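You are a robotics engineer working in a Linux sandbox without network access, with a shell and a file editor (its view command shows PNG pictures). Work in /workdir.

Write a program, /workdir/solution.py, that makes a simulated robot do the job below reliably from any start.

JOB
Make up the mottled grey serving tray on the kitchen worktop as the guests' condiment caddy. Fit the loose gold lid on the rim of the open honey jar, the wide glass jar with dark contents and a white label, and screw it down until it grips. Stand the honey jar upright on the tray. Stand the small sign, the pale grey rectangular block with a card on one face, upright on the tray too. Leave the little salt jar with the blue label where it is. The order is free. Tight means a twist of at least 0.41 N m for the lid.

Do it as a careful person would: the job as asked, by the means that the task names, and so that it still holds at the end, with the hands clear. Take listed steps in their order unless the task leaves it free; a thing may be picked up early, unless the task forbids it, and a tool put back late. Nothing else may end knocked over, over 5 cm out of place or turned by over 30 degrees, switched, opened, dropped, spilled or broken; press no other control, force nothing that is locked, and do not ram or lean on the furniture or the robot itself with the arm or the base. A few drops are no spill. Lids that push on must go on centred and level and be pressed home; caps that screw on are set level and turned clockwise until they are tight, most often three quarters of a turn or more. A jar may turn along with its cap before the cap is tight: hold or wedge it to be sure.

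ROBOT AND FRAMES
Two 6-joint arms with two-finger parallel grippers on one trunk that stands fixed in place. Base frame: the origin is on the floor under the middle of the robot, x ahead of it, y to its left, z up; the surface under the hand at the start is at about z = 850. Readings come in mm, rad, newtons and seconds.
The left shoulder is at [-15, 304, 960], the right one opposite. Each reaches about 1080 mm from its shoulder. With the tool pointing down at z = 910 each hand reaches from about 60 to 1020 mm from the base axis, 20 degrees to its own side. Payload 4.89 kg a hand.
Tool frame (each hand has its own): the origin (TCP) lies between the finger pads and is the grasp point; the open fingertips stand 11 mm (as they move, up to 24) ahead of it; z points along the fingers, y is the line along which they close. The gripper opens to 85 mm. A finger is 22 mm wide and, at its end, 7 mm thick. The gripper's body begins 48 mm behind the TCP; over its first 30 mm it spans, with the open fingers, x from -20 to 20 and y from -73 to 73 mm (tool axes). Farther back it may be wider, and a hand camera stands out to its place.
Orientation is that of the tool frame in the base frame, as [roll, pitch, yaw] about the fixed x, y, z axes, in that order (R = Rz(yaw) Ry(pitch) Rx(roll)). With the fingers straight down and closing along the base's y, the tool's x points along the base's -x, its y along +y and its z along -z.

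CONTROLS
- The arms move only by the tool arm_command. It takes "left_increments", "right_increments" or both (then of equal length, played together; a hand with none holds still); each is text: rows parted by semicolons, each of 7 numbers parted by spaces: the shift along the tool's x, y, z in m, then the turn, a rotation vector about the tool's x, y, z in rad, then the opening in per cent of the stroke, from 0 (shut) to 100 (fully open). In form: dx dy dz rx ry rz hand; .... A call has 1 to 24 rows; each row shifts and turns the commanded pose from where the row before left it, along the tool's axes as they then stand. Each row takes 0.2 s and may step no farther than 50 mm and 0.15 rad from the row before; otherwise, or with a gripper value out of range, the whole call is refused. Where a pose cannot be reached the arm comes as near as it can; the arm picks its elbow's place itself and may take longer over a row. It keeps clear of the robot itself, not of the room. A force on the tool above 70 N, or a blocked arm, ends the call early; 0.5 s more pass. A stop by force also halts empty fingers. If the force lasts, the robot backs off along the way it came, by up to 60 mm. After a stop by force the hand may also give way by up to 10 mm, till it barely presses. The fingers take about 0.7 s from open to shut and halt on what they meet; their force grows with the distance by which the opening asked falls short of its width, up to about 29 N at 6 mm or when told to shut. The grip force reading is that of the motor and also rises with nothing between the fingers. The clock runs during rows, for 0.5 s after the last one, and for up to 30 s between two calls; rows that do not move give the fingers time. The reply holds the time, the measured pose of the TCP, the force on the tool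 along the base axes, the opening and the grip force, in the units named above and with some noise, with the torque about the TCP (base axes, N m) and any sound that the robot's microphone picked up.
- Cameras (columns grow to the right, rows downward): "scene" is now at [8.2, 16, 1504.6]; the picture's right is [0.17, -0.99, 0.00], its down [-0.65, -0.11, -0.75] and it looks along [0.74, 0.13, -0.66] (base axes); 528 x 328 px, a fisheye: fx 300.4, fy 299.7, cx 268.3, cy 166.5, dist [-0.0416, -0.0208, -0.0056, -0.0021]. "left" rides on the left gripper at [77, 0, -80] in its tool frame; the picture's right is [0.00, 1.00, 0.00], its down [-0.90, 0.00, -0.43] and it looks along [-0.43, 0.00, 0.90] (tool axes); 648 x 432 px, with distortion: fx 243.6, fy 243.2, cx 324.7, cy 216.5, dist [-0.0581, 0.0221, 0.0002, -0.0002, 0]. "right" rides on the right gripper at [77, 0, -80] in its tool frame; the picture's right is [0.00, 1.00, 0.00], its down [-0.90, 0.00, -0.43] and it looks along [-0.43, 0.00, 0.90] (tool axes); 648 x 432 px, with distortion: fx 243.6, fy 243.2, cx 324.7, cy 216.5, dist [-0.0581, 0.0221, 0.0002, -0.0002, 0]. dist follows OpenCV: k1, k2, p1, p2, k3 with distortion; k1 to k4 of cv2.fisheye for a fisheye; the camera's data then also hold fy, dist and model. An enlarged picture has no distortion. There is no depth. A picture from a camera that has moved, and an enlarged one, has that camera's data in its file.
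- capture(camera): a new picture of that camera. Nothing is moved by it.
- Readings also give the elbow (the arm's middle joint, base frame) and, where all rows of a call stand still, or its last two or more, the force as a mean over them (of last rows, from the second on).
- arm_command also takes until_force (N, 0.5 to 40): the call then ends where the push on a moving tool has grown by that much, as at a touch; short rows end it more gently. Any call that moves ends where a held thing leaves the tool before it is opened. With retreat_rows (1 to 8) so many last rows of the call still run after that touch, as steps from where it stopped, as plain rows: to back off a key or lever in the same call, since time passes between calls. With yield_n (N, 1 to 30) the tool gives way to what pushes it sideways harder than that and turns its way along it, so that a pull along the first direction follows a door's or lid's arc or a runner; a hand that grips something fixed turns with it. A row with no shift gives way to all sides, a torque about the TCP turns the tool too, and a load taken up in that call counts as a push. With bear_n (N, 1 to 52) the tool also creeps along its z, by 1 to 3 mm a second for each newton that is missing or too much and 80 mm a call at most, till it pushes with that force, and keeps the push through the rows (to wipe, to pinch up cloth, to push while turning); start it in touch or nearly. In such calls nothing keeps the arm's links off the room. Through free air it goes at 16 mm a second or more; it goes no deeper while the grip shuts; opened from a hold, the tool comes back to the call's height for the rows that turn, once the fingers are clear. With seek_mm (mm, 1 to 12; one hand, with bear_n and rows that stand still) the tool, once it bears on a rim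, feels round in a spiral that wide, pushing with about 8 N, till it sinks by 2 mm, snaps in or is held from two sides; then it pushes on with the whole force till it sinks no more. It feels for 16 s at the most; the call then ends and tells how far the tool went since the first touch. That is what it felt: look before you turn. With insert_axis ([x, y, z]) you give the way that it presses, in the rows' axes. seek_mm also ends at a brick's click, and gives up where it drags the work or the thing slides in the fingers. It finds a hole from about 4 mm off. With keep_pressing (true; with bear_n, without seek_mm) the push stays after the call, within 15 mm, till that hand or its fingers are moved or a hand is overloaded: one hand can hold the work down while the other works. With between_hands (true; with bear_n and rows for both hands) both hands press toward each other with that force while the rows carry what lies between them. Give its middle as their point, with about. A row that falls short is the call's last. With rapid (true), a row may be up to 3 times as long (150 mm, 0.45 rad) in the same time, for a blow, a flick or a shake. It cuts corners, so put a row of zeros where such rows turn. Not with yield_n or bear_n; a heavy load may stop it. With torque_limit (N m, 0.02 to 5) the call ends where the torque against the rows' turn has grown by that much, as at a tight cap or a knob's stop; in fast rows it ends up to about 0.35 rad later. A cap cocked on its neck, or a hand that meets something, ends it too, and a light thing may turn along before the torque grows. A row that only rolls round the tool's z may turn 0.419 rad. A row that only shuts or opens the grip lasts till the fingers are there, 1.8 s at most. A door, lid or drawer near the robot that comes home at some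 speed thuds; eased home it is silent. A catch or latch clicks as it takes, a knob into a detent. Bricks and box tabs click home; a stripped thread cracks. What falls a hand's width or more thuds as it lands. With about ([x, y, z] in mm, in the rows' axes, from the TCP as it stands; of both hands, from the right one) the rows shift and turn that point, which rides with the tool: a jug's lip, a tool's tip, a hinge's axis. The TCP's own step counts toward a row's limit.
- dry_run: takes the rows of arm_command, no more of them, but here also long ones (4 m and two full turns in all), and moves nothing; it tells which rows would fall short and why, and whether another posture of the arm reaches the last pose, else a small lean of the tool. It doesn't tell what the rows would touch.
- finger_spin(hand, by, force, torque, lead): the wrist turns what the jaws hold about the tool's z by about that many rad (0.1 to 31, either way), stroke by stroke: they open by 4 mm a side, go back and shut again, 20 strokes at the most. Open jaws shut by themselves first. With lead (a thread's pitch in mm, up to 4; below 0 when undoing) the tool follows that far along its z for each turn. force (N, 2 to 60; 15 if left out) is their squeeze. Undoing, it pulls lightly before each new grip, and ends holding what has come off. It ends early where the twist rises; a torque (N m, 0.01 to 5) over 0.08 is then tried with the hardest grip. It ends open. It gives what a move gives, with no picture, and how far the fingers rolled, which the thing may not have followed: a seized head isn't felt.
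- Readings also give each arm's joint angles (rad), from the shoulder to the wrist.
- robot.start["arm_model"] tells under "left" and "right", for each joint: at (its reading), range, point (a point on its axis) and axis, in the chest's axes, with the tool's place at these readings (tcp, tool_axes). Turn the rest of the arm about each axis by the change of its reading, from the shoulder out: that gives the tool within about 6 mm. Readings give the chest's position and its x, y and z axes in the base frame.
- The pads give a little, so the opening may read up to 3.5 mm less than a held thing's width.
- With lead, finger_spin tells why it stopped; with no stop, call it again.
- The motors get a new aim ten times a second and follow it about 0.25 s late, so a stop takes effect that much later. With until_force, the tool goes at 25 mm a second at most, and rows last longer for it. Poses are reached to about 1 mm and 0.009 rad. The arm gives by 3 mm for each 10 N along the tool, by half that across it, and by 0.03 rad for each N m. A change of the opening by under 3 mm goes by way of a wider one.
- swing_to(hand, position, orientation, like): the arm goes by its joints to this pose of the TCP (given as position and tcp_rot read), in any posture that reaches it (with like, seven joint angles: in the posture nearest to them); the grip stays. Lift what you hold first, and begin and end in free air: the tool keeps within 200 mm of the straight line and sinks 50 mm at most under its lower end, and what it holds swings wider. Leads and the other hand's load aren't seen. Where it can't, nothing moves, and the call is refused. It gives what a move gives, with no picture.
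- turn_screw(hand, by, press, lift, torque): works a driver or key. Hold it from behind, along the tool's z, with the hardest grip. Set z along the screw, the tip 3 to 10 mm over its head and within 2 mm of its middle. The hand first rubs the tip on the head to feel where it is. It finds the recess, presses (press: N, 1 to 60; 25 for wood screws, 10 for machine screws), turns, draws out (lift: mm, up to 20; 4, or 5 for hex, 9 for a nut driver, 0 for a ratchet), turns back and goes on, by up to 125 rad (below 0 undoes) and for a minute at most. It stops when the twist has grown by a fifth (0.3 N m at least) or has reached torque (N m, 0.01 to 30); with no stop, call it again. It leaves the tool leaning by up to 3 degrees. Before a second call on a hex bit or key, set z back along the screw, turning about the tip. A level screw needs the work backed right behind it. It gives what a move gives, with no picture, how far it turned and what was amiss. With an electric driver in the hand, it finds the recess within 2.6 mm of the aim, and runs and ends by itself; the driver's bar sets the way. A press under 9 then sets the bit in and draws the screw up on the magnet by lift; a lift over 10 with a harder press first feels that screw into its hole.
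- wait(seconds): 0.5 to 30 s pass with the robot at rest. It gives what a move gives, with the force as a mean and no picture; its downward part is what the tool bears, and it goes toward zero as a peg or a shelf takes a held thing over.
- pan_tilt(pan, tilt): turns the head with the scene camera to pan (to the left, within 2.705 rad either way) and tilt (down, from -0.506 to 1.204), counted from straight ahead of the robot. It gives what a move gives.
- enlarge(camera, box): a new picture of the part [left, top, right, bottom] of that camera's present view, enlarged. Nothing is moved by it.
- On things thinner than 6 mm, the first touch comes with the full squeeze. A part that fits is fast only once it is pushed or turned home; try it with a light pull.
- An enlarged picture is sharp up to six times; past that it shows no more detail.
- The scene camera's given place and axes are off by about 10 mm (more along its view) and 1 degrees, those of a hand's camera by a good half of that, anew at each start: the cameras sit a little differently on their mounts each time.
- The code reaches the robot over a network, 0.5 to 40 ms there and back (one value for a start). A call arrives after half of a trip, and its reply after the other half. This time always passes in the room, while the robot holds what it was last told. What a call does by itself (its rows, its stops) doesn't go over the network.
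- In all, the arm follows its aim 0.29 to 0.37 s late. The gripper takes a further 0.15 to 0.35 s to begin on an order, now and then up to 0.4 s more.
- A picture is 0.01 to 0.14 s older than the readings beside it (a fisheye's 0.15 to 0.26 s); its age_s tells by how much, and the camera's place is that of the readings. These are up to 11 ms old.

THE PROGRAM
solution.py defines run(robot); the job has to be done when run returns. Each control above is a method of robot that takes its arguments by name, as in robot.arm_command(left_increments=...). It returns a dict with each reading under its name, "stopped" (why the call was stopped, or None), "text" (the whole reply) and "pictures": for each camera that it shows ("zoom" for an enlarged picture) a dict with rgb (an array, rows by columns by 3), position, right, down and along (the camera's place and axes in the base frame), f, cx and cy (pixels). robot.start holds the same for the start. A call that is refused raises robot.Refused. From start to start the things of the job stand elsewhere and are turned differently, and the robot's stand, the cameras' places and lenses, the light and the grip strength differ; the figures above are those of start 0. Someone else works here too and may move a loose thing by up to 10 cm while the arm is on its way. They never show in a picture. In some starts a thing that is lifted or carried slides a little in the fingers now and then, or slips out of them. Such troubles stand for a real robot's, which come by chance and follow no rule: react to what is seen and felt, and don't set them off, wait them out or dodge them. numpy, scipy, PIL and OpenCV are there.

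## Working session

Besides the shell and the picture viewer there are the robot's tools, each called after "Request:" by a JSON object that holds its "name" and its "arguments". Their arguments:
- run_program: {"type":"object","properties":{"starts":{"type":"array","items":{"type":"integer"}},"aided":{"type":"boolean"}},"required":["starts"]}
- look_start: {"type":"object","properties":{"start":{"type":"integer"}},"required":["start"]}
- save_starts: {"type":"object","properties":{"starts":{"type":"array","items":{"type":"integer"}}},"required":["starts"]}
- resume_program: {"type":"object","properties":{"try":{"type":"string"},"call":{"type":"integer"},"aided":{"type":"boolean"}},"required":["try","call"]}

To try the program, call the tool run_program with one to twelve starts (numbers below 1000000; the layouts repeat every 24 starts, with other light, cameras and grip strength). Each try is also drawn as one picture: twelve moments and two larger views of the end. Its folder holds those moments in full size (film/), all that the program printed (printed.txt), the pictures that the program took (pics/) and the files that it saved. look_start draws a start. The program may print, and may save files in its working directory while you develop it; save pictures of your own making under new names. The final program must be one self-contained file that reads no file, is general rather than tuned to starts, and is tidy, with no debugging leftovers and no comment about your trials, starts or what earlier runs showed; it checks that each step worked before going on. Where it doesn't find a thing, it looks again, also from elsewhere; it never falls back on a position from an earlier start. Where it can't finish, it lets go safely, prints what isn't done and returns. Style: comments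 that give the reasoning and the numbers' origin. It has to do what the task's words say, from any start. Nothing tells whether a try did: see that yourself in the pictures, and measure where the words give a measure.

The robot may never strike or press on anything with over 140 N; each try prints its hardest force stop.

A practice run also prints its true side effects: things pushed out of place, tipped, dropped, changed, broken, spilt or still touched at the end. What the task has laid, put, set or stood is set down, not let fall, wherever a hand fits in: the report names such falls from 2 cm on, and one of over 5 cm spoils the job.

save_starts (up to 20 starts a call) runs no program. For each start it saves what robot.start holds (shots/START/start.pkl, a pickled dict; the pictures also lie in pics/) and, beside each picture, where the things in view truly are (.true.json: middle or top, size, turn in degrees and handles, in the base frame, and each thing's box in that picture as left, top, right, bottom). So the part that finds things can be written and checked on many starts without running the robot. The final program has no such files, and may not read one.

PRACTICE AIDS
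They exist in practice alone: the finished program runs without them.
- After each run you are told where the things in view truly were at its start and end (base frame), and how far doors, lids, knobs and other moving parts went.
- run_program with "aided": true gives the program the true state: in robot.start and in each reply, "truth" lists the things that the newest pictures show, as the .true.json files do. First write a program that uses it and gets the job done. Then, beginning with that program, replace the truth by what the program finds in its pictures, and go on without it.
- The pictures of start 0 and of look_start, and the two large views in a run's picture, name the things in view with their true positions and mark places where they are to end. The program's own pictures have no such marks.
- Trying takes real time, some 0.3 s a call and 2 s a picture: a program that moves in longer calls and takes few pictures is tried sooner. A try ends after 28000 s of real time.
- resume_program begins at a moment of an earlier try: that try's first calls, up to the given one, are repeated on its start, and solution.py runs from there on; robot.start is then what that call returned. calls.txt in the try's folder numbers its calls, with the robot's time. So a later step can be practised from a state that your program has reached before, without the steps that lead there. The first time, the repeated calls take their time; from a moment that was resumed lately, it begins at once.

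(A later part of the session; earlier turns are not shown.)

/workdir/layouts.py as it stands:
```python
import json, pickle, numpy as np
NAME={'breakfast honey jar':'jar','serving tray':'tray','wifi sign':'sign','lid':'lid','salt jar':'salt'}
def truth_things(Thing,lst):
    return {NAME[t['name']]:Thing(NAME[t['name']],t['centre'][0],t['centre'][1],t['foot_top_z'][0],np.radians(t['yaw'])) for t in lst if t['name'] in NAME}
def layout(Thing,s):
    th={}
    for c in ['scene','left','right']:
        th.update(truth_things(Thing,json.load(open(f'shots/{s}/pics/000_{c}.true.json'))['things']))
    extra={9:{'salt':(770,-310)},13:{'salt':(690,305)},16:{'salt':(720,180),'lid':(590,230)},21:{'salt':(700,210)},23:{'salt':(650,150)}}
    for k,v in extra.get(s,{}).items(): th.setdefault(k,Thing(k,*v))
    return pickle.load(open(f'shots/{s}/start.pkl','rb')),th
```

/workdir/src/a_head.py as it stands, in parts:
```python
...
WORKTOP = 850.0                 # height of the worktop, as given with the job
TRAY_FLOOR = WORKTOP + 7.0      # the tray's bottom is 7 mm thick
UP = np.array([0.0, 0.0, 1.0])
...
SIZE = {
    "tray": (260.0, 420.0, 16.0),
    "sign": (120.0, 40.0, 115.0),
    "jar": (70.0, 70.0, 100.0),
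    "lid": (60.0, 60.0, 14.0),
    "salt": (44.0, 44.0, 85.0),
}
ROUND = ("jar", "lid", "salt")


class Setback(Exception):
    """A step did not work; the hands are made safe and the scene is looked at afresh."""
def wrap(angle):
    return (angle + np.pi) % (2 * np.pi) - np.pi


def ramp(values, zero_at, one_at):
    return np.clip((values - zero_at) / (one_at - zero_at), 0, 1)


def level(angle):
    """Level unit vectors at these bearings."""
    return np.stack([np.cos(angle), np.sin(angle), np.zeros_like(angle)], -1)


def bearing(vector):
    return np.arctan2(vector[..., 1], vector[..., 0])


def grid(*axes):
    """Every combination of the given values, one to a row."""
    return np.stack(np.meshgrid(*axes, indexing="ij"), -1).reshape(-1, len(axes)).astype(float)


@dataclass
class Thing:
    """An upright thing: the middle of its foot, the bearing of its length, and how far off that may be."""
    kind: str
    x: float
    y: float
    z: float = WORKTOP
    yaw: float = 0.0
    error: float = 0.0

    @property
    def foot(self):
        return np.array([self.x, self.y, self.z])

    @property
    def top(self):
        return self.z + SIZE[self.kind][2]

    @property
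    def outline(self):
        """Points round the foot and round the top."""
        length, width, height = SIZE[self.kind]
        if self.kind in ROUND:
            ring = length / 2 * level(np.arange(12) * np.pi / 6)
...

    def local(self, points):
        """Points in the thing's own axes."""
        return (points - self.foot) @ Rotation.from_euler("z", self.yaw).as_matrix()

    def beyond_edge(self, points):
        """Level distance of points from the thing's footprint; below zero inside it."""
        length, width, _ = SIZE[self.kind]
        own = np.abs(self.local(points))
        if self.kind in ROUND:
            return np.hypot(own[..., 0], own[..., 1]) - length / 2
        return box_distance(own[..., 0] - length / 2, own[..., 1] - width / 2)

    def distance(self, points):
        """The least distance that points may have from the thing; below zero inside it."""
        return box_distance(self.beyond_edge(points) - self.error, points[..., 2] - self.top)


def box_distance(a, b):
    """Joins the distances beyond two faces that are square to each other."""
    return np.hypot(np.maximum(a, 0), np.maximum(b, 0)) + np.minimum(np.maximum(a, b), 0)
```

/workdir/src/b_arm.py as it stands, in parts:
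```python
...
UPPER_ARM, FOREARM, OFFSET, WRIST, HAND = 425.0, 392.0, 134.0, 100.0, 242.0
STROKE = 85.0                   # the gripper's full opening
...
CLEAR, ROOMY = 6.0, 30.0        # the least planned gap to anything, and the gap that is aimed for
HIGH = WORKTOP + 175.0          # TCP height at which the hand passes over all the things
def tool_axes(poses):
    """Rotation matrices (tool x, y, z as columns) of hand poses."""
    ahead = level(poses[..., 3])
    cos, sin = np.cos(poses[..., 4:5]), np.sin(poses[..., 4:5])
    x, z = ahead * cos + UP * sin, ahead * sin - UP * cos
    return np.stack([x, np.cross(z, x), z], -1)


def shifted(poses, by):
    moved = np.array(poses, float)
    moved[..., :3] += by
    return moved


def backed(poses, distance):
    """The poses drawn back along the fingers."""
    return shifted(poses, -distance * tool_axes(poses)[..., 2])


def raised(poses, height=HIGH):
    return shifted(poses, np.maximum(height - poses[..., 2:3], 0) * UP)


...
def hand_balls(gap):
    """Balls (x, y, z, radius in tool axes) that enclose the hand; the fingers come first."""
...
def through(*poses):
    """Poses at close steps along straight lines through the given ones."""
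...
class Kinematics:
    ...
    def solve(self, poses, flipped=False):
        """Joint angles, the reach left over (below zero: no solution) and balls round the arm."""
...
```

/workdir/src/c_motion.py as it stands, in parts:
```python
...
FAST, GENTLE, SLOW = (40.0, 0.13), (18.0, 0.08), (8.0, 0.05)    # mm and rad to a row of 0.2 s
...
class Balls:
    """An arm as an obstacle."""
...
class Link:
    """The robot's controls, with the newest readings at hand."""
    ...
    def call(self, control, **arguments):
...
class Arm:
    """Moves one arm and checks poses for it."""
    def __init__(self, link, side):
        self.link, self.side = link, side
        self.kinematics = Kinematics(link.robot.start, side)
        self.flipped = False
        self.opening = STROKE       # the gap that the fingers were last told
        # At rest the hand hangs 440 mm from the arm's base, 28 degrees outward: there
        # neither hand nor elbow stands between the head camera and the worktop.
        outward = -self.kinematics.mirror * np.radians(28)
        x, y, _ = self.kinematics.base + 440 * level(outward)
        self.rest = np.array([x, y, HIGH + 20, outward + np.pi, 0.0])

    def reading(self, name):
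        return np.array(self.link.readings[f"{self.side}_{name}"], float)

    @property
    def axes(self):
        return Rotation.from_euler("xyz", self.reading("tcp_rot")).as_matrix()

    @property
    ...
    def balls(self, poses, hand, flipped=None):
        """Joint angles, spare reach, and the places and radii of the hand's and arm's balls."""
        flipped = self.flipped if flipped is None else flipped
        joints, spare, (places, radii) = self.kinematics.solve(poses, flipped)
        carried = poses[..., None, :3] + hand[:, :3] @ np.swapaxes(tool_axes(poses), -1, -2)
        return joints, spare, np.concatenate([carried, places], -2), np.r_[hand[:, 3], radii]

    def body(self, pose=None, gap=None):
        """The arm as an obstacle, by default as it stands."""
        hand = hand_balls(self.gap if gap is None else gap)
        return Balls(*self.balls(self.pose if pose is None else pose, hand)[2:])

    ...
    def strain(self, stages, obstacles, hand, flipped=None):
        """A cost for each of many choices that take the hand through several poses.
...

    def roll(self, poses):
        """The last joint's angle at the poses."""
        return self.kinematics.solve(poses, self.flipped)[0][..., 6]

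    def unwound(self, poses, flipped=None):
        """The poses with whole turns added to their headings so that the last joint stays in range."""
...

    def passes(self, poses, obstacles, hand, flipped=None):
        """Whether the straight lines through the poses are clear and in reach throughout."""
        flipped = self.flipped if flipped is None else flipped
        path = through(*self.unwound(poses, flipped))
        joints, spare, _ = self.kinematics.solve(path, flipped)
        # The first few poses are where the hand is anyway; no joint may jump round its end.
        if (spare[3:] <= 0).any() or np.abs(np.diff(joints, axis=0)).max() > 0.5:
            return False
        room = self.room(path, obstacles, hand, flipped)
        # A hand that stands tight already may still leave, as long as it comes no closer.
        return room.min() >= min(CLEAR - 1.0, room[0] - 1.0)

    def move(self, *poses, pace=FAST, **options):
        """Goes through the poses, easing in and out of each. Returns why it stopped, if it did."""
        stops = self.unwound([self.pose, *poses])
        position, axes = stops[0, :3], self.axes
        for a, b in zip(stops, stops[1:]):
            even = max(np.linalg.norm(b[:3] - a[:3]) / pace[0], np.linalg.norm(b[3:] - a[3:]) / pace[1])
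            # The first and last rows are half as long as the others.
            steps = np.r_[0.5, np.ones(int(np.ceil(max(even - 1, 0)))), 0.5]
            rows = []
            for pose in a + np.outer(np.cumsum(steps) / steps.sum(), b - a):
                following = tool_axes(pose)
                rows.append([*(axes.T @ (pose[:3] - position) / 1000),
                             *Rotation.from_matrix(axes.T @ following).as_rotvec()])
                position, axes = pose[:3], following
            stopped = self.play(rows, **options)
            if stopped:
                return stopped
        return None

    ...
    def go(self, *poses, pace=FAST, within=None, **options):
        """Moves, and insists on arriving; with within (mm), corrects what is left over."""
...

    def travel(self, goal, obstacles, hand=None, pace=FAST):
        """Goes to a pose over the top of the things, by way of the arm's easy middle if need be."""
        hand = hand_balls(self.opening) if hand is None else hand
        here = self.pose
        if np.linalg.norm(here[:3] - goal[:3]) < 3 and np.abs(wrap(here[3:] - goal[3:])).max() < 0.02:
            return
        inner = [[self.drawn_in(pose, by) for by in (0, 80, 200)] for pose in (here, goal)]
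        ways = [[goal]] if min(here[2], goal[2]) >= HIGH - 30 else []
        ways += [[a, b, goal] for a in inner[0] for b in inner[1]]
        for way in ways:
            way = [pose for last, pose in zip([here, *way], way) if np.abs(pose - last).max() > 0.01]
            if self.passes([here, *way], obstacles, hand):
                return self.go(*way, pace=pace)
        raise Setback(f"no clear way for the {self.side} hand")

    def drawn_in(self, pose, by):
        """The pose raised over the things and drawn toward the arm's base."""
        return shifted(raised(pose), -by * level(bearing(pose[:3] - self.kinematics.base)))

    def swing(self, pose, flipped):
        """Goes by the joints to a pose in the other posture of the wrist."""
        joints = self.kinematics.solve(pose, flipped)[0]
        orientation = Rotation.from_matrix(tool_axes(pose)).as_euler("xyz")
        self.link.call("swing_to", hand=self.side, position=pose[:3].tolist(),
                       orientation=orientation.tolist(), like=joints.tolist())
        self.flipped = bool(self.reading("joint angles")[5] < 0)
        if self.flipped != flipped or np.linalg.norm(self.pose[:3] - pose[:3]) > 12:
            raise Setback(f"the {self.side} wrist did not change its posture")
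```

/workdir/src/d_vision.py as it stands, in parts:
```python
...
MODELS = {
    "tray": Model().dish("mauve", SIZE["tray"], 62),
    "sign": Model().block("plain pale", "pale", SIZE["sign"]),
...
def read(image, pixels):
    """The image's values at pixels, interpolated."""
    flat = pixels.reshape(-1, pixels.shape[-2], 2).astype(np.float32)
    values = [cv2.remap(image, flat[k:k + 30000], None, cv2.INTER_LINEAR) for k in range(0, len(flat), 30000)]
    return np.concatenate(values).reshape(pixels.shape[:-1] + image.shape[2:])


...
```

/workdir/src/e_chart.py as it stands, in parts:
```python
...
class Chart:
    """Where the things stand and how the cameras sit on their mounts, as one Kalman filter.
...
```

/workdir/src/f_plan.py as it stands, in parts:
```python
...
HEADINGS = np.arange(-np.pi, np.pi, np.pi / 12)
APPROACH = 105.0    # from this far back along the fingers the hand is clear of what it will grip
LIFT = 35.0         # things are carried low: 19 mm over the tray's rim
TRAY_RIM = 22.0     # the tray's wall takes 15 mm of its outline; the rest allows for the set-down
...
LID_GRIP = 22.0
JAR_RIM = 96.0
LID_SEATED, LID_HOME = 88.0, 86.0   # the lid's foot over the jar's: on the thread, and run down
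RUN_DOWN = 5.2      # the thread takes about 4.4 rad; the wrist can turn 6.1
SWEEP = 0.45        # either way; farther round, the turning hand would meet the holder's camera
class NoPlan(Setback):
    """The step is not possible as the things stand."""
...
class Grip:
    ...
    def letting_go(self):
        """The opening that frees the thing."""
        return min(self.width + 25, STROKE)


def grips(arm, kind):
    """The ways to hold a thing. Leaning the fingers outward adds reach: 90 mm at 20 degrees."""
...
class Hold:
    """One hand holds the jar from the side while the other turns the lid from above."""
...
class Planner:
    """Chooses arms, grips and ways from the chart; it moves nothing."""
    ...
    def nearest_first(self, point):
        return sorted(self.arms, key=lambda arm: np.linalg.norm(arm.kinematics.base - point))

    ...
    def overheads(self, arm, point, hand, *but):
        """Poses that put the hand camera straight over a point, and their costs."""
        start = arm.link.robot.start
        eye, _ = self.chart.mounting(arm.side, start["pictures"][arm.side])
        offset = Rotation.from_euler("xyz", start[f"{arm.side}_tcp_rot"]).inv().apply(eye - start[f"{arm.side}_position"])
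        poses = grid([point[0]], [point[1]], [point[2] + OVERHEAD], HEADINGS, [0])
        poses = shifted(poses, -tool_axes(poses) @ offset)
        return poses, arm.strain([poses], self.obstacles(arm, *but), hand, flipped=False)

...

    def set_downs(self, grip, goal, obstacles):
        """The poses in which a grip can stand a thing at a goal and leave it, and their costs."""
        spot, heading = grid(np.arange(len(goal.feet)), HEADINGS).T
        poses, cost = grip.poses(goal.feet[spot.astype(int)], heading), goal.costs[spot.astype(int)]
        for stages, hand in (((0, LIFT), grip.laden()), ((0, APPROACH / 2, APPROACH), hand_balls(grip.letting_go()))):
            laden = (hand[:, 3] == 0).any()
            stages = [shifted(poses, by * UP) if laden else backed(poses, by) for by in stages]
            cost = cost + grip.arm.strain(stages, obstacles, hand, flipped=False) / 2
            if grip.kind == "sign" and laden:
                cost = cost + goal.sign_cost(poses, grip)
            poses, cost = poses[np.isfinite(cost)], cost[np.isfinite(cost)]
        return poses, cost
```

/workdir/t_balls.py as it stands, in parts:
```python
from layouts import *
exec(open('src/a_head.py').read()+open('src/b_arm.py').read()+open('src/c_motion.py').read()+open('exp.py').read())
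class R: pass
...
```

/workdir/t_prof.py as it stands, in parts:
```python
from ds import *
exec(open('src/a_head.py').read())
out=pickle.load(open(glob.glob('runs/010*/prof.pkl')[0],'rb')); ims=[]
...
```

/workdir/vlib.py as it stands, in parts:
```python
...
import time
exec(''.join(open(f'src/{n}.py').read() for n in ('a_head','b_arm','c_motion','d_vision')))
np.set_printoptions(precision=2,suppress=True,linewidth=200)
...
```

```bash
cd /workdir && python3 - <<'EOF'
s=open('src/a_head.py').read()
s=s.replace('''ROUND = ("jar", "lid", "salt")
''','''ROUND = ("jar", "lid", "salt")
CORNER = {"tray": 62.0, "sign": 0.0, **{kind: SIZE[kind][0] / 2 for kind in ROUND}}     # radii
''')
i=s.index("    def local("); j=s.index("    def distance(")
s=s[:i]+'''    def beyond_edge(self, points):
        """Level distance of points from the thing's footprint; below zero inside it."""
        own = np.abs((points - self.foot) @ level(self.yaw + np.r_[0, np.pi / 2]).T)
        own = own - np.array(SIZE[self.kind][:2]) / 2 + CORNER[self.kind]
        return box_distance(own[..., 0], own[..., 1]) - CORNER[self.kind]

'''+s[j:]
open('src/a_head.py','w').write(s)
s=open('src/d_vision.py').read()
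s=s.replace('SIZE["tray"], 62)','SIZE["tray"], CORNER["tray"])')
open('src/d_vision.py','w').write(s)

s=open('src/c_motion.py').read()
i=s.index("    def passes("); j=s.index("    def move(")
s=s[:i]+'''    def way_cost(self, poses, obstacles, hand, flipped=None):
        """A cost for the straight lines through the poses; infinite unless they are clear and in reach."""
        flipped = self.flipped if flipped is None else flipped
        path = through(*self.unwound(poses, flipped))
        joints, spare, _ = self.kinematics.solve(path, flipped)
        # The first few poses are where the hand is anyway; no joint may jump round its end.
        if (spare[3:] <= 0).any() or np.abs(np.diff(joints, axis=0)).max() > 0.5:
            return np.inf
        room = self.room(path, obstacles, hand, flipped)
        # A hand that stands tight already may still leave, as long as it comes no closer.
        if room.min() < min(CLEAR, room[0]) - 1.0:
            return np.inf
        return (0.02 + 0.3 * ramp(room, ROOMY, 0) ** 2).sum()

    def passes(self, *arguments, **options):
        return np.isfinite(self.way_cost(*arguments, **options))

'''+s[j:]
s=s.replace('''        self.rest = np.array([x, y, HIGH + 20, outward + np.pi, 0.0])
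''','''        self.rest = np.array([x, y, HIGH + 20, outward + np.pi, 0.0])
        self.resting = self.body(self.rest, STROKE)
        # The wrist flips in the free air before the robot, 15 degrees inward of the arm's
        # base. Flipped, the hand points 50 degrees inward, away from the tap.
        inward = self.kinematics.mirror * np.radians([15, 50])
        centre = self.kinematics.base + 430 * level(inward[0]) + 200 * UP
        self.flipping = {False: np.array([*centre[:2], HIGH + 70, inward[1] - self.kinematics.mirror * 1.6, 0.0]),
                         True: backed(np.array([*centre, inward[1], 1.3]), -HAND)}
''')
i=s.index("    def travel("); 
s=s[:i]+'''    def travel(self, goal, obstacles, hand=None, pace=FAST):
        """Goes to a pose over the top of the things, by way of the arm's easy middle if need be."""
        hand = hand_balls(self.opening) if hand is None else hand
        here = self.pose
        if np.linalg.norm(here[:3] - goal[:3]) < 1 and np.abs(wrap(here[3:] - goal[3:])).max() < 0.01:
            return
        inner = [[self.drawn_in(pose, by) for by in (0, 80, 200)] for pose in (here, goal)]
        ways = [[goal]] if min(here[2], goal[2]) >= HIGH - 50 else []
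        ways += [[a, b, goal] for a in inner[0] for b in inner[1]]
        ways = [[pose for last, pose in zip([here, *way], way) if np.abs(pose - last).max() > 0.001] for way in ways]
        costs = [self.way_cost([here, *way], obstacles, hand) + 0.2 * len(way) for way in ways]
        if not np.isfinite(min(costs)):
            raise Setback(f"no clear way for the {self.side} hand")
        self.go(*ways[np.argmin(costs)], pace=pace)

    def drawn_in(self, pose, by):
        """The pose raised over the things and drawn toward the arm's base."""
        return shifted(raised(pose), -by * level(bearing(pose[:3] - self.kinematics.base)))

    def flip(self, flipped, obstacles):
        """Puts the wrist into one of its two postures."""
        if self.flipped == flipped:
            return
        self.travel(self.flipping[self.flipped], obstacles)
        pose = self.flipping[flipped]
        self.link.call("swing_to", hand=self.side, position=pose[:3].tolist(),
                       orientation=Rotation.from_matrix(tool_axes(pose)).as_euler("xyz").tolist(),
                       like=self.kinematics.solve(pose, flipped)[0].tolist())
        if self.flipped != flipped or np.linalg.norm(self.pose[:3] - pose[:3]) > 12:
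            raise Setback(f"the {self.side} wrist did not change its posture")


'''
s=s.replace('''        self.flipped = False
        self.opening''','''        self.opening''')
s=s.replace('''    @property
    def gap(self):''','''    @property
    def flipped(self):
        return bool(self.reading("joint angles")[5] < 0)

    @property
    def gap(self):''')
s=s.replace('''    def roll(self, poses):
        """The last joint's angle at the poses."""
        return self.kinematics.solve(poses, self.flipped)[0][..., 6]
''','''    def roll(self, poses):
        """The last joint's angle at the poses; it grows as a hand that points down turns clockwise."""
        return self.kinematics.mirror * self.kinematics.solve(poses, self.flipped)[0][..., 6]
''')
open('src/c_motion.py','w').write(s)

s=open('src/f_plan.py').read()
i=s.index("@dataclass\nclass Goal"); j=s.index("@dataclass\nclass Hold")
s=s[:i]+'''@dataclass
class Goal:
    """Places for a thing's foot, and a further test of the thing as it would stand there."""
    feet: np.ndarray
    suits: callable


@dataclass
class Carry:
    grip: Grip
    pick: np.ndarray
    way: list               # from over the pick to over the set-down
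    down: np.ndarray


'''+s[j:]
i=s.index("    def set_downs(")
s=s[:i]+'''    def set_downs(self, grip, feet, obstacles):
        """The poses in which a grip can stand a thing on one of these places and leave it, and their costs."""
        spot, headings = grid(np.arange(len(feet)), HEADINGS).T
        poses = grip.poses(feet[spot.astype(int)], headings)
        poses = poses[grip.arm.kinematics.solve(poses)[1] > 0]
        laden = grip.laden()
        margin = self.margin(poses[:, None, :3] + laden[laden[:, 3] == 0, :3] @ np.swapaxes(tool_axes(poses), 1, 2))
        poses, margin = poses[margin >= TRAY_RIM], margin[margin >= TRAY_RIM]
        leaving = [poses, backed(poses, APPROACH / 2), backed(poses, APPROACH)]
        cost = 2 * ramp(margin, TRAY_RIM + 25, TRAY_RIM) ** 2 + np.maximum(
            grip.arm.strain([poses, shifted(poses, LIFT * UP)], obstacles, laden, flipped=False),
            grip.arm.strain(leaving, obstacles, hand_balls(grip.letting_go()), flipped=False))
        return poses[np.isfinite(cost)], cost[np.isfinite(cost)]

    def margin(self, outlines):
        """How far outlines surely are from the tray's edge, be they all inside or all outside it."""
        tray = self.chart["tray"]
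        beyond = tray.beyond_edge(outlines)
        return np.maximum(beyond.min(-1), -beyond.max(-1)) - tray.error

    def way(self, grip, start, down):
        """The poses that carry a thing low and round the others; over them only if that fails."""
        arm, laden, obstacles = grip.arm, grip.laden(), self.obstacles(grip.arm, grip.kind)
        a, b = arm.unwound([start, down], flipped=False)
        a[2] = b[2] = WORKTOP + LIFT + grip.height
        aside = level(bearing(b - a) + np.pi / 2)
        ways = [[a, b]] + [[a, np.r_[(a + along * (b - a))[:3] + by * aside, (a + turned * (b - a))[3:]], b]
                           for along in (0.25, 0.5, 0.75) for turned in (0.0, along, 1.0)
                           for by in (0, -70, 70, -140, 140)]
        high = [shifted(pose, (SIZE["sign"][2] + 25 - LIFT) * UP) for pose in (a, b)]
        ways += [[a, *high, b], [a, high[0], arm.drawn_in(high[0], 100), arm.drawn_in(high[1], 100), high[1], b]]
        costs = [arm.way_cost([start, *way], obstacles, laden, flipped=False) + 0.3 * len(way) + 3 * (len(way) > 3)
                 for way in ways]
        return ways[np.argmin(costs)] if np.isfinite(min(costs)) else None

    def carry(self, kind, goal, only=None, start=None):
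        """The easiest way to take a thing to a goal: with any grip or only one, from a pick or a given start."""
        thing, choices = self.chart[kind] if start is None else only.thing(start), []
        for grip in [only] if only else [grip for arm in self.arms for grip in grips(arm, kind)]:
            arm, obstacles = grip.arm, self.obstacles(grip.arm, kind)
            picks, costs = self.picks(grip, thing, obstacles) if start is None else (start[None], np.zeros(1))
            if np.isfinite(costs).any():
                costs = costs + 0.15 * np.abs(arm.roll(picks) - arm.roll(arm.pose)) + abs(grip.tilt) + abs(grip.ahead) / 60
                downs, further = self.set_downs(grip, goal.feet, obstacles)
                further += np.linalg.norm(downs[:, :2] - thing.foot[:2], axis=1) / 400
                total = costs + further[:, None] + 0.25 * np.abs(arm.roll(downs)[:, None] - arm.roll(picks))
                choices += [(row.min(), grip, picks[row.argmin()], down) for row, down in zip(total, downs)]
        tried, failures = set(), 0
        for _, grip, pick, down in sorted(choices, key=lambda choice: choice[0]):
            standing = grip.thing(down)
            place = (round(standing.x), round(standing.y), 0 if kind in ROUND else round(standing.yaw % np.pi, 1))
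            if place in tried:
                continue
            if not goal.suits(standing):
                tried.add(place)
                continue
            way = self.way(grip, pick, down)
            if way:
                return Carry(grip, pick, way, down)
            failures += 1
            if failures > 10:
                break
        raise NoPlan(f"no way to carry the {kind}")

    def tray_feet(self):
        tray = self.chart["tray"]
        own = grid(np.arange(-90, 91, 15), np.arange(-170, 171, 20))
        return np.array([tray.x, tray.y, TRAY_FLOOR]) + own @ level(tray.yaw + np.r_[0, np.pi / 2])

    def on_tray(self, kind, later=None):
        """The tray as a goal, where a thing that comes later still finds room."""
        feet, rests = self.tray_feet(), []
        for arm in self.arms if later else ():
            for grip in grips(arm, later)[:5]:
                poses, costs = self.set_downs(grip, feet, self.obstacles(arm, kind, later))
                poses = poses[np.argsort(costs)][np.sort(costs) < costs.min(initial=9) + 1]
                rests += [(grip, poses[::len(poses) // 40 + 1])] if len(poses) else []

        def leaves_room(thing):
            return not rests or any(
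                np.minimum(grip.arm.room(poses, [thing], grip.laden(), flipped=False),
                           grip.arm.room(poses, [thing], hand_balls(STROKE), flipped=False)).max() > 20
                for grip, poses in rests)
        return Goal(feet, leaves_room)

    def on_worktop(self, corners, suits):
        """Places as a goal that lie between points known to be on the worktop."""
        hull = cv2.convexHull(np.array(corners, np.float32)[:, :2])
        low, high = np.min(corners, 0), np.max(corners, 0)
        feet = grid(np.arange(low[0], high[0], 30), np.arange(low[1], high[1], 30), [WORKTOP])
        feet = feet[[cv2.pointPolygonTest(hull, (x, y), False) > 0 for x, y, _ in feet]]
        return Goal(feet[self.chart["tray"].beyond_edge(feet) > 0], suits)

    def staging(self, kind):
        """The test for a stop on the way: from there, some grip reaches both the thing and the tray."""
        able = [grip for arm in self.arms for grip in grips(arm, kind)[:7]
                if len(self.set_downs(grip, self.tray_feet(), self.obstacles(arm, kind))[0]) > 20]
        return lambda thing: any(self.picks(grip, thing, self.obstacles(grip.arm, kind))[1].min() < 0.3 for grip in able)

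    def seat(self, arm, jar):
        """The pose that seats the lid on a jar with the wrist wound back, if the arm can run it down there."""
        pose = np.array([jar.x, jar.y, jar.z + LID_SEATED + LID_GRIP, 0.0, 0.0])
        pose[3] = wrap(arm.roll(pose) + RUN_DOWN / 2 + 0.1)
        poses = [shifted(pose, 80 * UP), pose, pose - [0, 0, 0, RUN_DOWN, 0]]
        hand = hand_balls(STROKE)
        fine = (arm.kinematics.solve(poses[0])[1] > 0
                and arm.passes(poses, self.obstacles(arm, "jar", "lid"), hand, flipped=False)
                and np.isfinite(self.overheads(arm, jar.foot + JAR_RIM * UP, hand, "jar")[1]).any())
        return pose if fine else None

    def hold(self, jar, worst=np.inf):
        """The roomiest way to hold a jar's body and turn its lid, or None."""
        turner, holder = self.nearest_first(jar.foot)
        things, hand = self.chart.things("jar"), hand_balls(STROKE)
        # A flipped wrist lies above the hand, so the fingers can come in almost level.
        poses = grid([jar.x], [jar.y], jar.z + np.r_[40, 50], np.arange(-np.pi, np.pi, np.pi / 24), np.radians([72, 78, 84]))
        stages = [poses, backed(poses, APPROACH / 2), backed(poses, APPROACH), raised(backed(poses, APPROACH))]
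        costs = holder.strain(stages, things, hand, flipped=True)
        # The turning hand keeps its camera on the far side, and grips the lid's whole height.
        top = [jar.x, jar.y, jar.z + LID_HOME + LID_GRIP - 3, 0, 0]
        strokes = top + np.linspace(SWEEP, -SWEEP, 5)[:, None] * [0, 0, 0, 1, 0] + poses[:, None] * [0, 0, 0, 1, 0]
        costs += turner.strain([*np.swapaxes(strokes, 0, 1), raised(strokes[:, 0])], things, hand, flipped=False)
        costs[np.abs(np.diff(turner.roll(strokes))).max(1) > 1] = np.inf
        for k in np.flatnonzero(np.isfinite(costs)):
            holding = Balls(*holder.balls(poses[k], hand, flipped=True)[2:])
            costs[k] += turner.strain([strokes[k]], [holding], hand, flipped=False).max()
        k = costs.argmin()
        return Hold(holder, poses[k], turner, strokes[k, [0, -1]]) if costs[k] < worst else None


'''
open('src/f_plan.py','w').write(s)
EOF
cat > plib.py <<'EOF'
import time,pickle,sys
exec(''.join(open(f'src/{n}.py').read() for n in ('a_head','b_arm','c_motion','d_vision','e_chart','f_plan')))
np.set_printoptions(precision=2,suppress=True,linewidth=200)
import layouts
SALT={13:(720,313),16:(766,180),21:(720,211),23:(778,180)}
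def setup(s,seed=None):
    start,th=layouts.layout(Thing,s)
    if s in SALT: th['salt']=Thing('salt',*SALT[s])
    if seed is not None:
        rng=np.random.default_rng([s,seed]); d=rng.uniform(-50,50,2)
        for t in th.values(): t.x+=d[0]; t.y+=d[1]
        for _ in range(100):
            k=rng.choice(['jar','sign','lid']); n=replace(th[k]); a=rng.uniform(0,6.28); r=rng.uniform(30,100); n.x+=r*np.cos(a); n.y+=r*np.sin(a)
            if all(o.beyond_edge(n.outline).min()>10 for o in th.values() if o.kind!=k): th[k]=n; break
    class R: pass
    R.start=dict(start); link=Link(R); arms=[Arm(link,x) for x in ('left','right')]
    for a in arms:
        link.readings[a.side+'_position']=a.rest[:3]; link.readings[a.side+'_tcp_rot']=Rotation.from_matrix(tool_axes(a.rest)).as_euler('xyz')
    chart=Chart()
    for t in th.values(): chart.place(t,2.0)
    return chart,arms,Planner(chart,arms)
def say(c):
    t=c.grip.thing(c.down)
    return f"{c.grip.arm.side[0]} t{np.degrees(c.grip.tilt):.0f} a{c.grip.ahead:.0f} w{len(c.way)} turn{np.degrees(c.way[-1][3]-c.way[0][3]):.0f}"
def simulate(s,seed=None):
    chart,arms,P=setup(s,seed); corners=[t.foot for t in chart.things()]; log=[]; t0=time.time()
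    def do(kind,goal,tag):
        c=P.carry(kind,goal); old=chart[kind]; t=c.grip.thing(c.down); chart.place(t,2.0)
        log.append(f"{tag}[{say(c)} "+(f"m{P.margin(t.outline):.0f}]" if t.z>851 else f"({old.x:.0f},{old.y:.0f})->({t.x:.0f},{t.y:.0f})]"))
    def to_tray(kind,later):
        try: do(kind,P.on_tray(kind,later),kind)
        except NoPlan:
            do(kind,P.on_worktop(corners,P.staging(kind)),'STAGE-'+kind); do(kind,P.on_tray(kind,later),kind)
    def close():
        arm=P.nearest_first(chart['jar'].foot)[0]
        if P.seat(arm,chart['jar']) is None:
            do('jar',P.on_worktop(corners,lambda j:P.seat(P.nearest_first(j.foot)[0],j) is not None and P.hold(j,1.0)),'OPEN-MOVE')
        g=grips(arm,'lid')[0]
        if not np.isfinite(P.picks(g,chart['lid'],P.obstacles(arm,'lid'))[1]).any(): log.append('NO LID PICK')
        chart.known.discard('lid')
        h=P.hold(chart['jar'])
        if not h:
            do('jar',P.on_worktop(corners,lambda j:P.hold(j,1.0)),'MOVE'); h=P.hold(chart['jar'])
        c=[w for w in (0.2,0.4,0.6,0.8,1.0,1.5,2,9) if P.hold(chart['jar'],w)][0]
        log.append(f"hold[{h.holder.side[0]} h{np.degrees(h.pose[3]):.0f} t{np.degrees(h.pose[4]):.0f} z{h.pose[2]-850:.0f} c{c}]")
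    for name,f in (('sign',lambda:to_tray('sign','jar')),('close',close),('jar',lambda:to_tray('jar',None))):
        try: f()
        except NoPlan as e: log.append(f'FAIL {name}')
    return f"{s:2d} "+' '.join(log)+f" {time.time()-t0:.0f}s"
if __name__=='__main__':
    seed=None if sys.argv[1]=='-' else int(sys.argv[1])
    for s in range(int(sys.argv[2]),int(sys.argv[3])): print(simulate(s,seed),flush=True)
EOF
export OMP_NUM_THREADS=1 OPENBLAS_NUM_THREADS=1; python3 plib.py - 0 12 > /tmp/a.txt 2>&1 & python3 plib.py - 12 24 > /tmp/b.txt 2>&1; wait; cat /tmp/a.txt /tmp/b.txt
```

```text
Traceback (most recent call last):
  File "/workdir/plib.py", line 31, in to_tray
    try: do(kind,P.on_tray(kind,later),kind)
         ~~^^^^^^^^^^^^^^^^^^^^^^^^^^^^^^^^^
  File "/workdir/plib.py", line 28, in do
    c=P.carry(kind,goal); old=chart[kind]; t=c.grip.thing(c.down); chart.place(t,2.0)
  File "<string>", line 1083, in carry
NoPlan: no way to carry the sign

During handling of the above exception, another exception occurred:

Traceback (most recent call last):
  File "/workdir/plib.py", line 52, in <module>
    for s in range(int(sys.argv[2]),int(sys.argv[3])): print(simulate(s,seed),flush=True)
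                                                             ~~~~~~~~^^^^^^^^
  File "/workdir/plib.py", line 47, in simulate
    try: f()
         ~^^
  File "/workdir/plib.py", line 46, in <lambda>
    for name,f in (('sign',lambda:to_tray('sign','jar')),('close',close),('jar',lambda:to_tray('jar',None))):
                                  ~~~~~~~^^^^^^^^^^^^^^
  File "/workdir/plib.py", line 33, in to_tray
    do(kind,P.on_worktop(corners,P.staging(kind)),'STAGE-'+kind); do(kind,P.on_tray(kind,later),kind)
            ~~~~~~~~~~~~^^^^^^^^^^^^^^^^^^^^^^^^^
  File "<string>", line 1108, in on_worktop
cv2.error: OpenCV(4.12.0) /io/opencv/modules/imgproc/src/convhull.cpp:143: error: (-215:Assertion failed) total >= 0 && (depth == CV_32F || depth == CV_32S) in function 'convexHull'

12 sign[r t-40 a0 w2 turn-18 m52] hold[l h-75 t78 z40 c0.2] jar[r t-28 a0 w2 turn-15 m46] 4s
13 sign[l t-28 a0 w2 turn21 m49] hold[r h75 t78 z50 c0.2] jar[l t-28 a0 w3 turn15 m45] 7s
14 sign[r t-15 a0 w2 turn-20 m53] hold[l h-75 t78 z40 c0.2] jar[r t-28 a0 w2 turn-15 m45] 4s
15 sign[r t-52 a0 w2 turn11 m47] hold[l h-83 t78 z40 c0.2] jar[r t-28 a0 w2 turn0 m41] 3s
Traceback (most recent call last):
  File "/workdir/plib.py", line 52, in <module>
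    for s in range(int(sys.argv[2]),int(sys.argv[3])): print(simulate(s,seed),flush=True)
                                                             ~~~~~~~~^^^^^^^^
  File "/workdir/plib.py", line 47, in simulate
    try: f()
         ~^^
  File "/workdir/plib.py", line 43, in close
    do('jar',P.on_worktop(corners,lambda j:P.hold(j,1.0)),'MOVE'); h=P.hold(chart['jar'])
             ~~~~~~~~~~~~^^^^^^^^^^^^^^^^^^^^^^^^^^^^^^^^
  File "<string>", line 1108, in on_worktop
cv2.error: OpenCV(4.12.0) /io/opencv/modules/imgproc/src/convhull.cpp:143: error: (-215:Assertion failed) total >= 0 && (depth == CV_32F || depth == CV_32S) in function 'convexHull'
```

```bash
cd /workdir && sed -i 's/cv2.convexHull(np.array(corners, np.float32)\[:, :2\])/cv2.convexHull(np.array(corners)[:, :2].astype(np.float32))/' src/f_plan.py && export OMP_NUM_THREADS=1 OPENBLAS_NUM_THREADS=1; python3 plib.py - 0 12 > /tmp/a.txt 2>&1 & python3 plib.py - 12 24 > /tmp/b.txt 2>&1; wait; cat /tmp/a.txt /tmp/b.txt; wc -l src/*
```

```text
 0 STAGE-sign[l t-40 a0 w2 turn-12 (903,-2)->(855,-71)] sign[r t-40 a0 w2 turn-30 m48] hold[l h-83 t78 z40 c0.2] jar[r t-40 a0 w3 turn0 m41] 5s
 1 sign[r t-28 a0 w2 turn-18 m47] hold[l h-60 t78 z50 c0.4] jar[r t-15 a0 w2 turn-30 m41] 4s
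 2 sign[r t40 a0 w2 turn-28 m53] hold[l h-53 t78 z40 c1.0] jar[r t-28 a0 w3 turn0 m40] 2s
 3 sign[r t-40 a0 w2 turn-24 m47] OPEN-MOVE[r t-15 a0 w2 turn0 (890,-155)->(861,-152)] hold[l h-53 t78 z50 c1.0] jar[r t-28 a0 w3 turn0 m61] 4s
 4 sign[r t40 a0 w2 turn-5 m52] hold[l h-68 t78 z40 c0.2] jar[r t-28 a0 w2 turn-15 m45] 3s
 5 STAGE-sign[l t-28 a0 w2 turn-14 (871,24)->(855,-5)] sign[r t-40 a0 w2 turn-60 m57] hold[l h-83 t78 z40 c0.2] jar[r t-28 a0 w2 turn0 m40] 5s
 6 sign[r t-52 a20 w2 turn-3 m49] hold[l h-68 t78 z40 c0.6] jar[r t-28 a0 w2 turn-15 m46] 3s
 7 sign[r t-52 a0 w2 turn14 m49] hold[l h-83 t78 z40 c0.2] jar[r t-28 a0 w2 turn0 m41] 3s
 8 sign[r t-28 a0 w2 turn-17 m54] hold[l h-83 t78 z40 c0.2] jar[r t-15 a0 w2 turn-30 m46] 5s
 9 sign[r t-28 a0 w2 turn-30 m49] hold[l h-75 t78 z40 c0.2] jar[r t-28 a0 w3 turn-15 m41] 3s
10 sign[r t-28 a0 w2 turn-28 m46] hold[l h-83 t78 z40 c0.2] jar[r t-15 a0 w2 turn-15 m46] 6s
11 sign[r t-40 a0 w2 turn-9 m48] hold[l h-75 t78 z40 c0.2] jar[r t-28 a0 w2 turn-30 m41] 4s
12 sign[r t-40 a0 w2 turn-18 m52] hold[l h-75 t78 z40 c0.2] jar[r t-28 a0 w2 turn-15 m46] 4s
13 sign[l t-28 a0 w2 turn21 m49] hold[r h75 t78 z50 c0.2] jar[l t-28 a0 w3 turn15 m45] 7s
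14 sign[r t-15 a0 w2 turn-20 m53] hold[l h-75 t78 z40 c0.2] jar[r t-28 a0 w2 turn-15 m45] 4s
15 sign[r t-52 a0 w2 turn11 m47] hold[l h-83 t78 z40 c0.2] jar[r t-28 a0 w2 turn0 m41] 3s
16 sign[l t-28 a0 w2 turn-14 m52] MOVE[l t0 a0 w2 turn0 (694,412)->(680,390)] hold[r h60 t78 z40 c1.0] jar[l t-15 a0 w2 turn0 m45] 8s
17 sign[r t-40 a0 w2 turn-3 m57] hold[l h-75 t78 z40 c0.2] jar[r t-28 a0 w2 turn0 m41] 3s
18 sign[r t-40 a0 w2 turn-18 m48] hold[l h-75 t78 z40 c0.2] jar[r t-28 a0 w2 turn0 m41] 3s
19 sign[r t-40 a0 w2 turn-9 m53] hold[l h-75 t78 z40 c0.2] jar[r t-28 a0 w2 turn-15 m40] 3s
20 STAGE-sign[l t-28 a0 w2 turn-12 (887,56)->(855,0)] sign[r t-40 a0 w2 turn-30 m52] hold[l h-75 t78 z40 c0.2] jar[r t-28 a0 w2 turn-15 m45] 7s
21 sign[l t-28 a0 w2 turn-1 m47] hold[r h82 t78 z40 c0.2] jar[l t-15 a0 w2 turn0 m40] 7s
22 sign[l t-15 a0 w2 turn-9 m50] MOVE[l t0 a0 w2 turn0 (686,276)->(620,300)] hold[r h45 t78 z40 c1.0] jar[l t-28 a0 w3 turn30 m45] 9s
23 sign[l t-15 a0 w2 turn-21 m47] hold[r h82 t78 z50 c0.2] jar[l t0 a0 w2 turn-15 m45] 8s
  100 src/a_head.py
  115 src/b_arm.py
  236 src/c_motion.py
  268 src/d_vision.py
  165 src/e_chart.py
  266 src/f_plan.py
 1150 total
```

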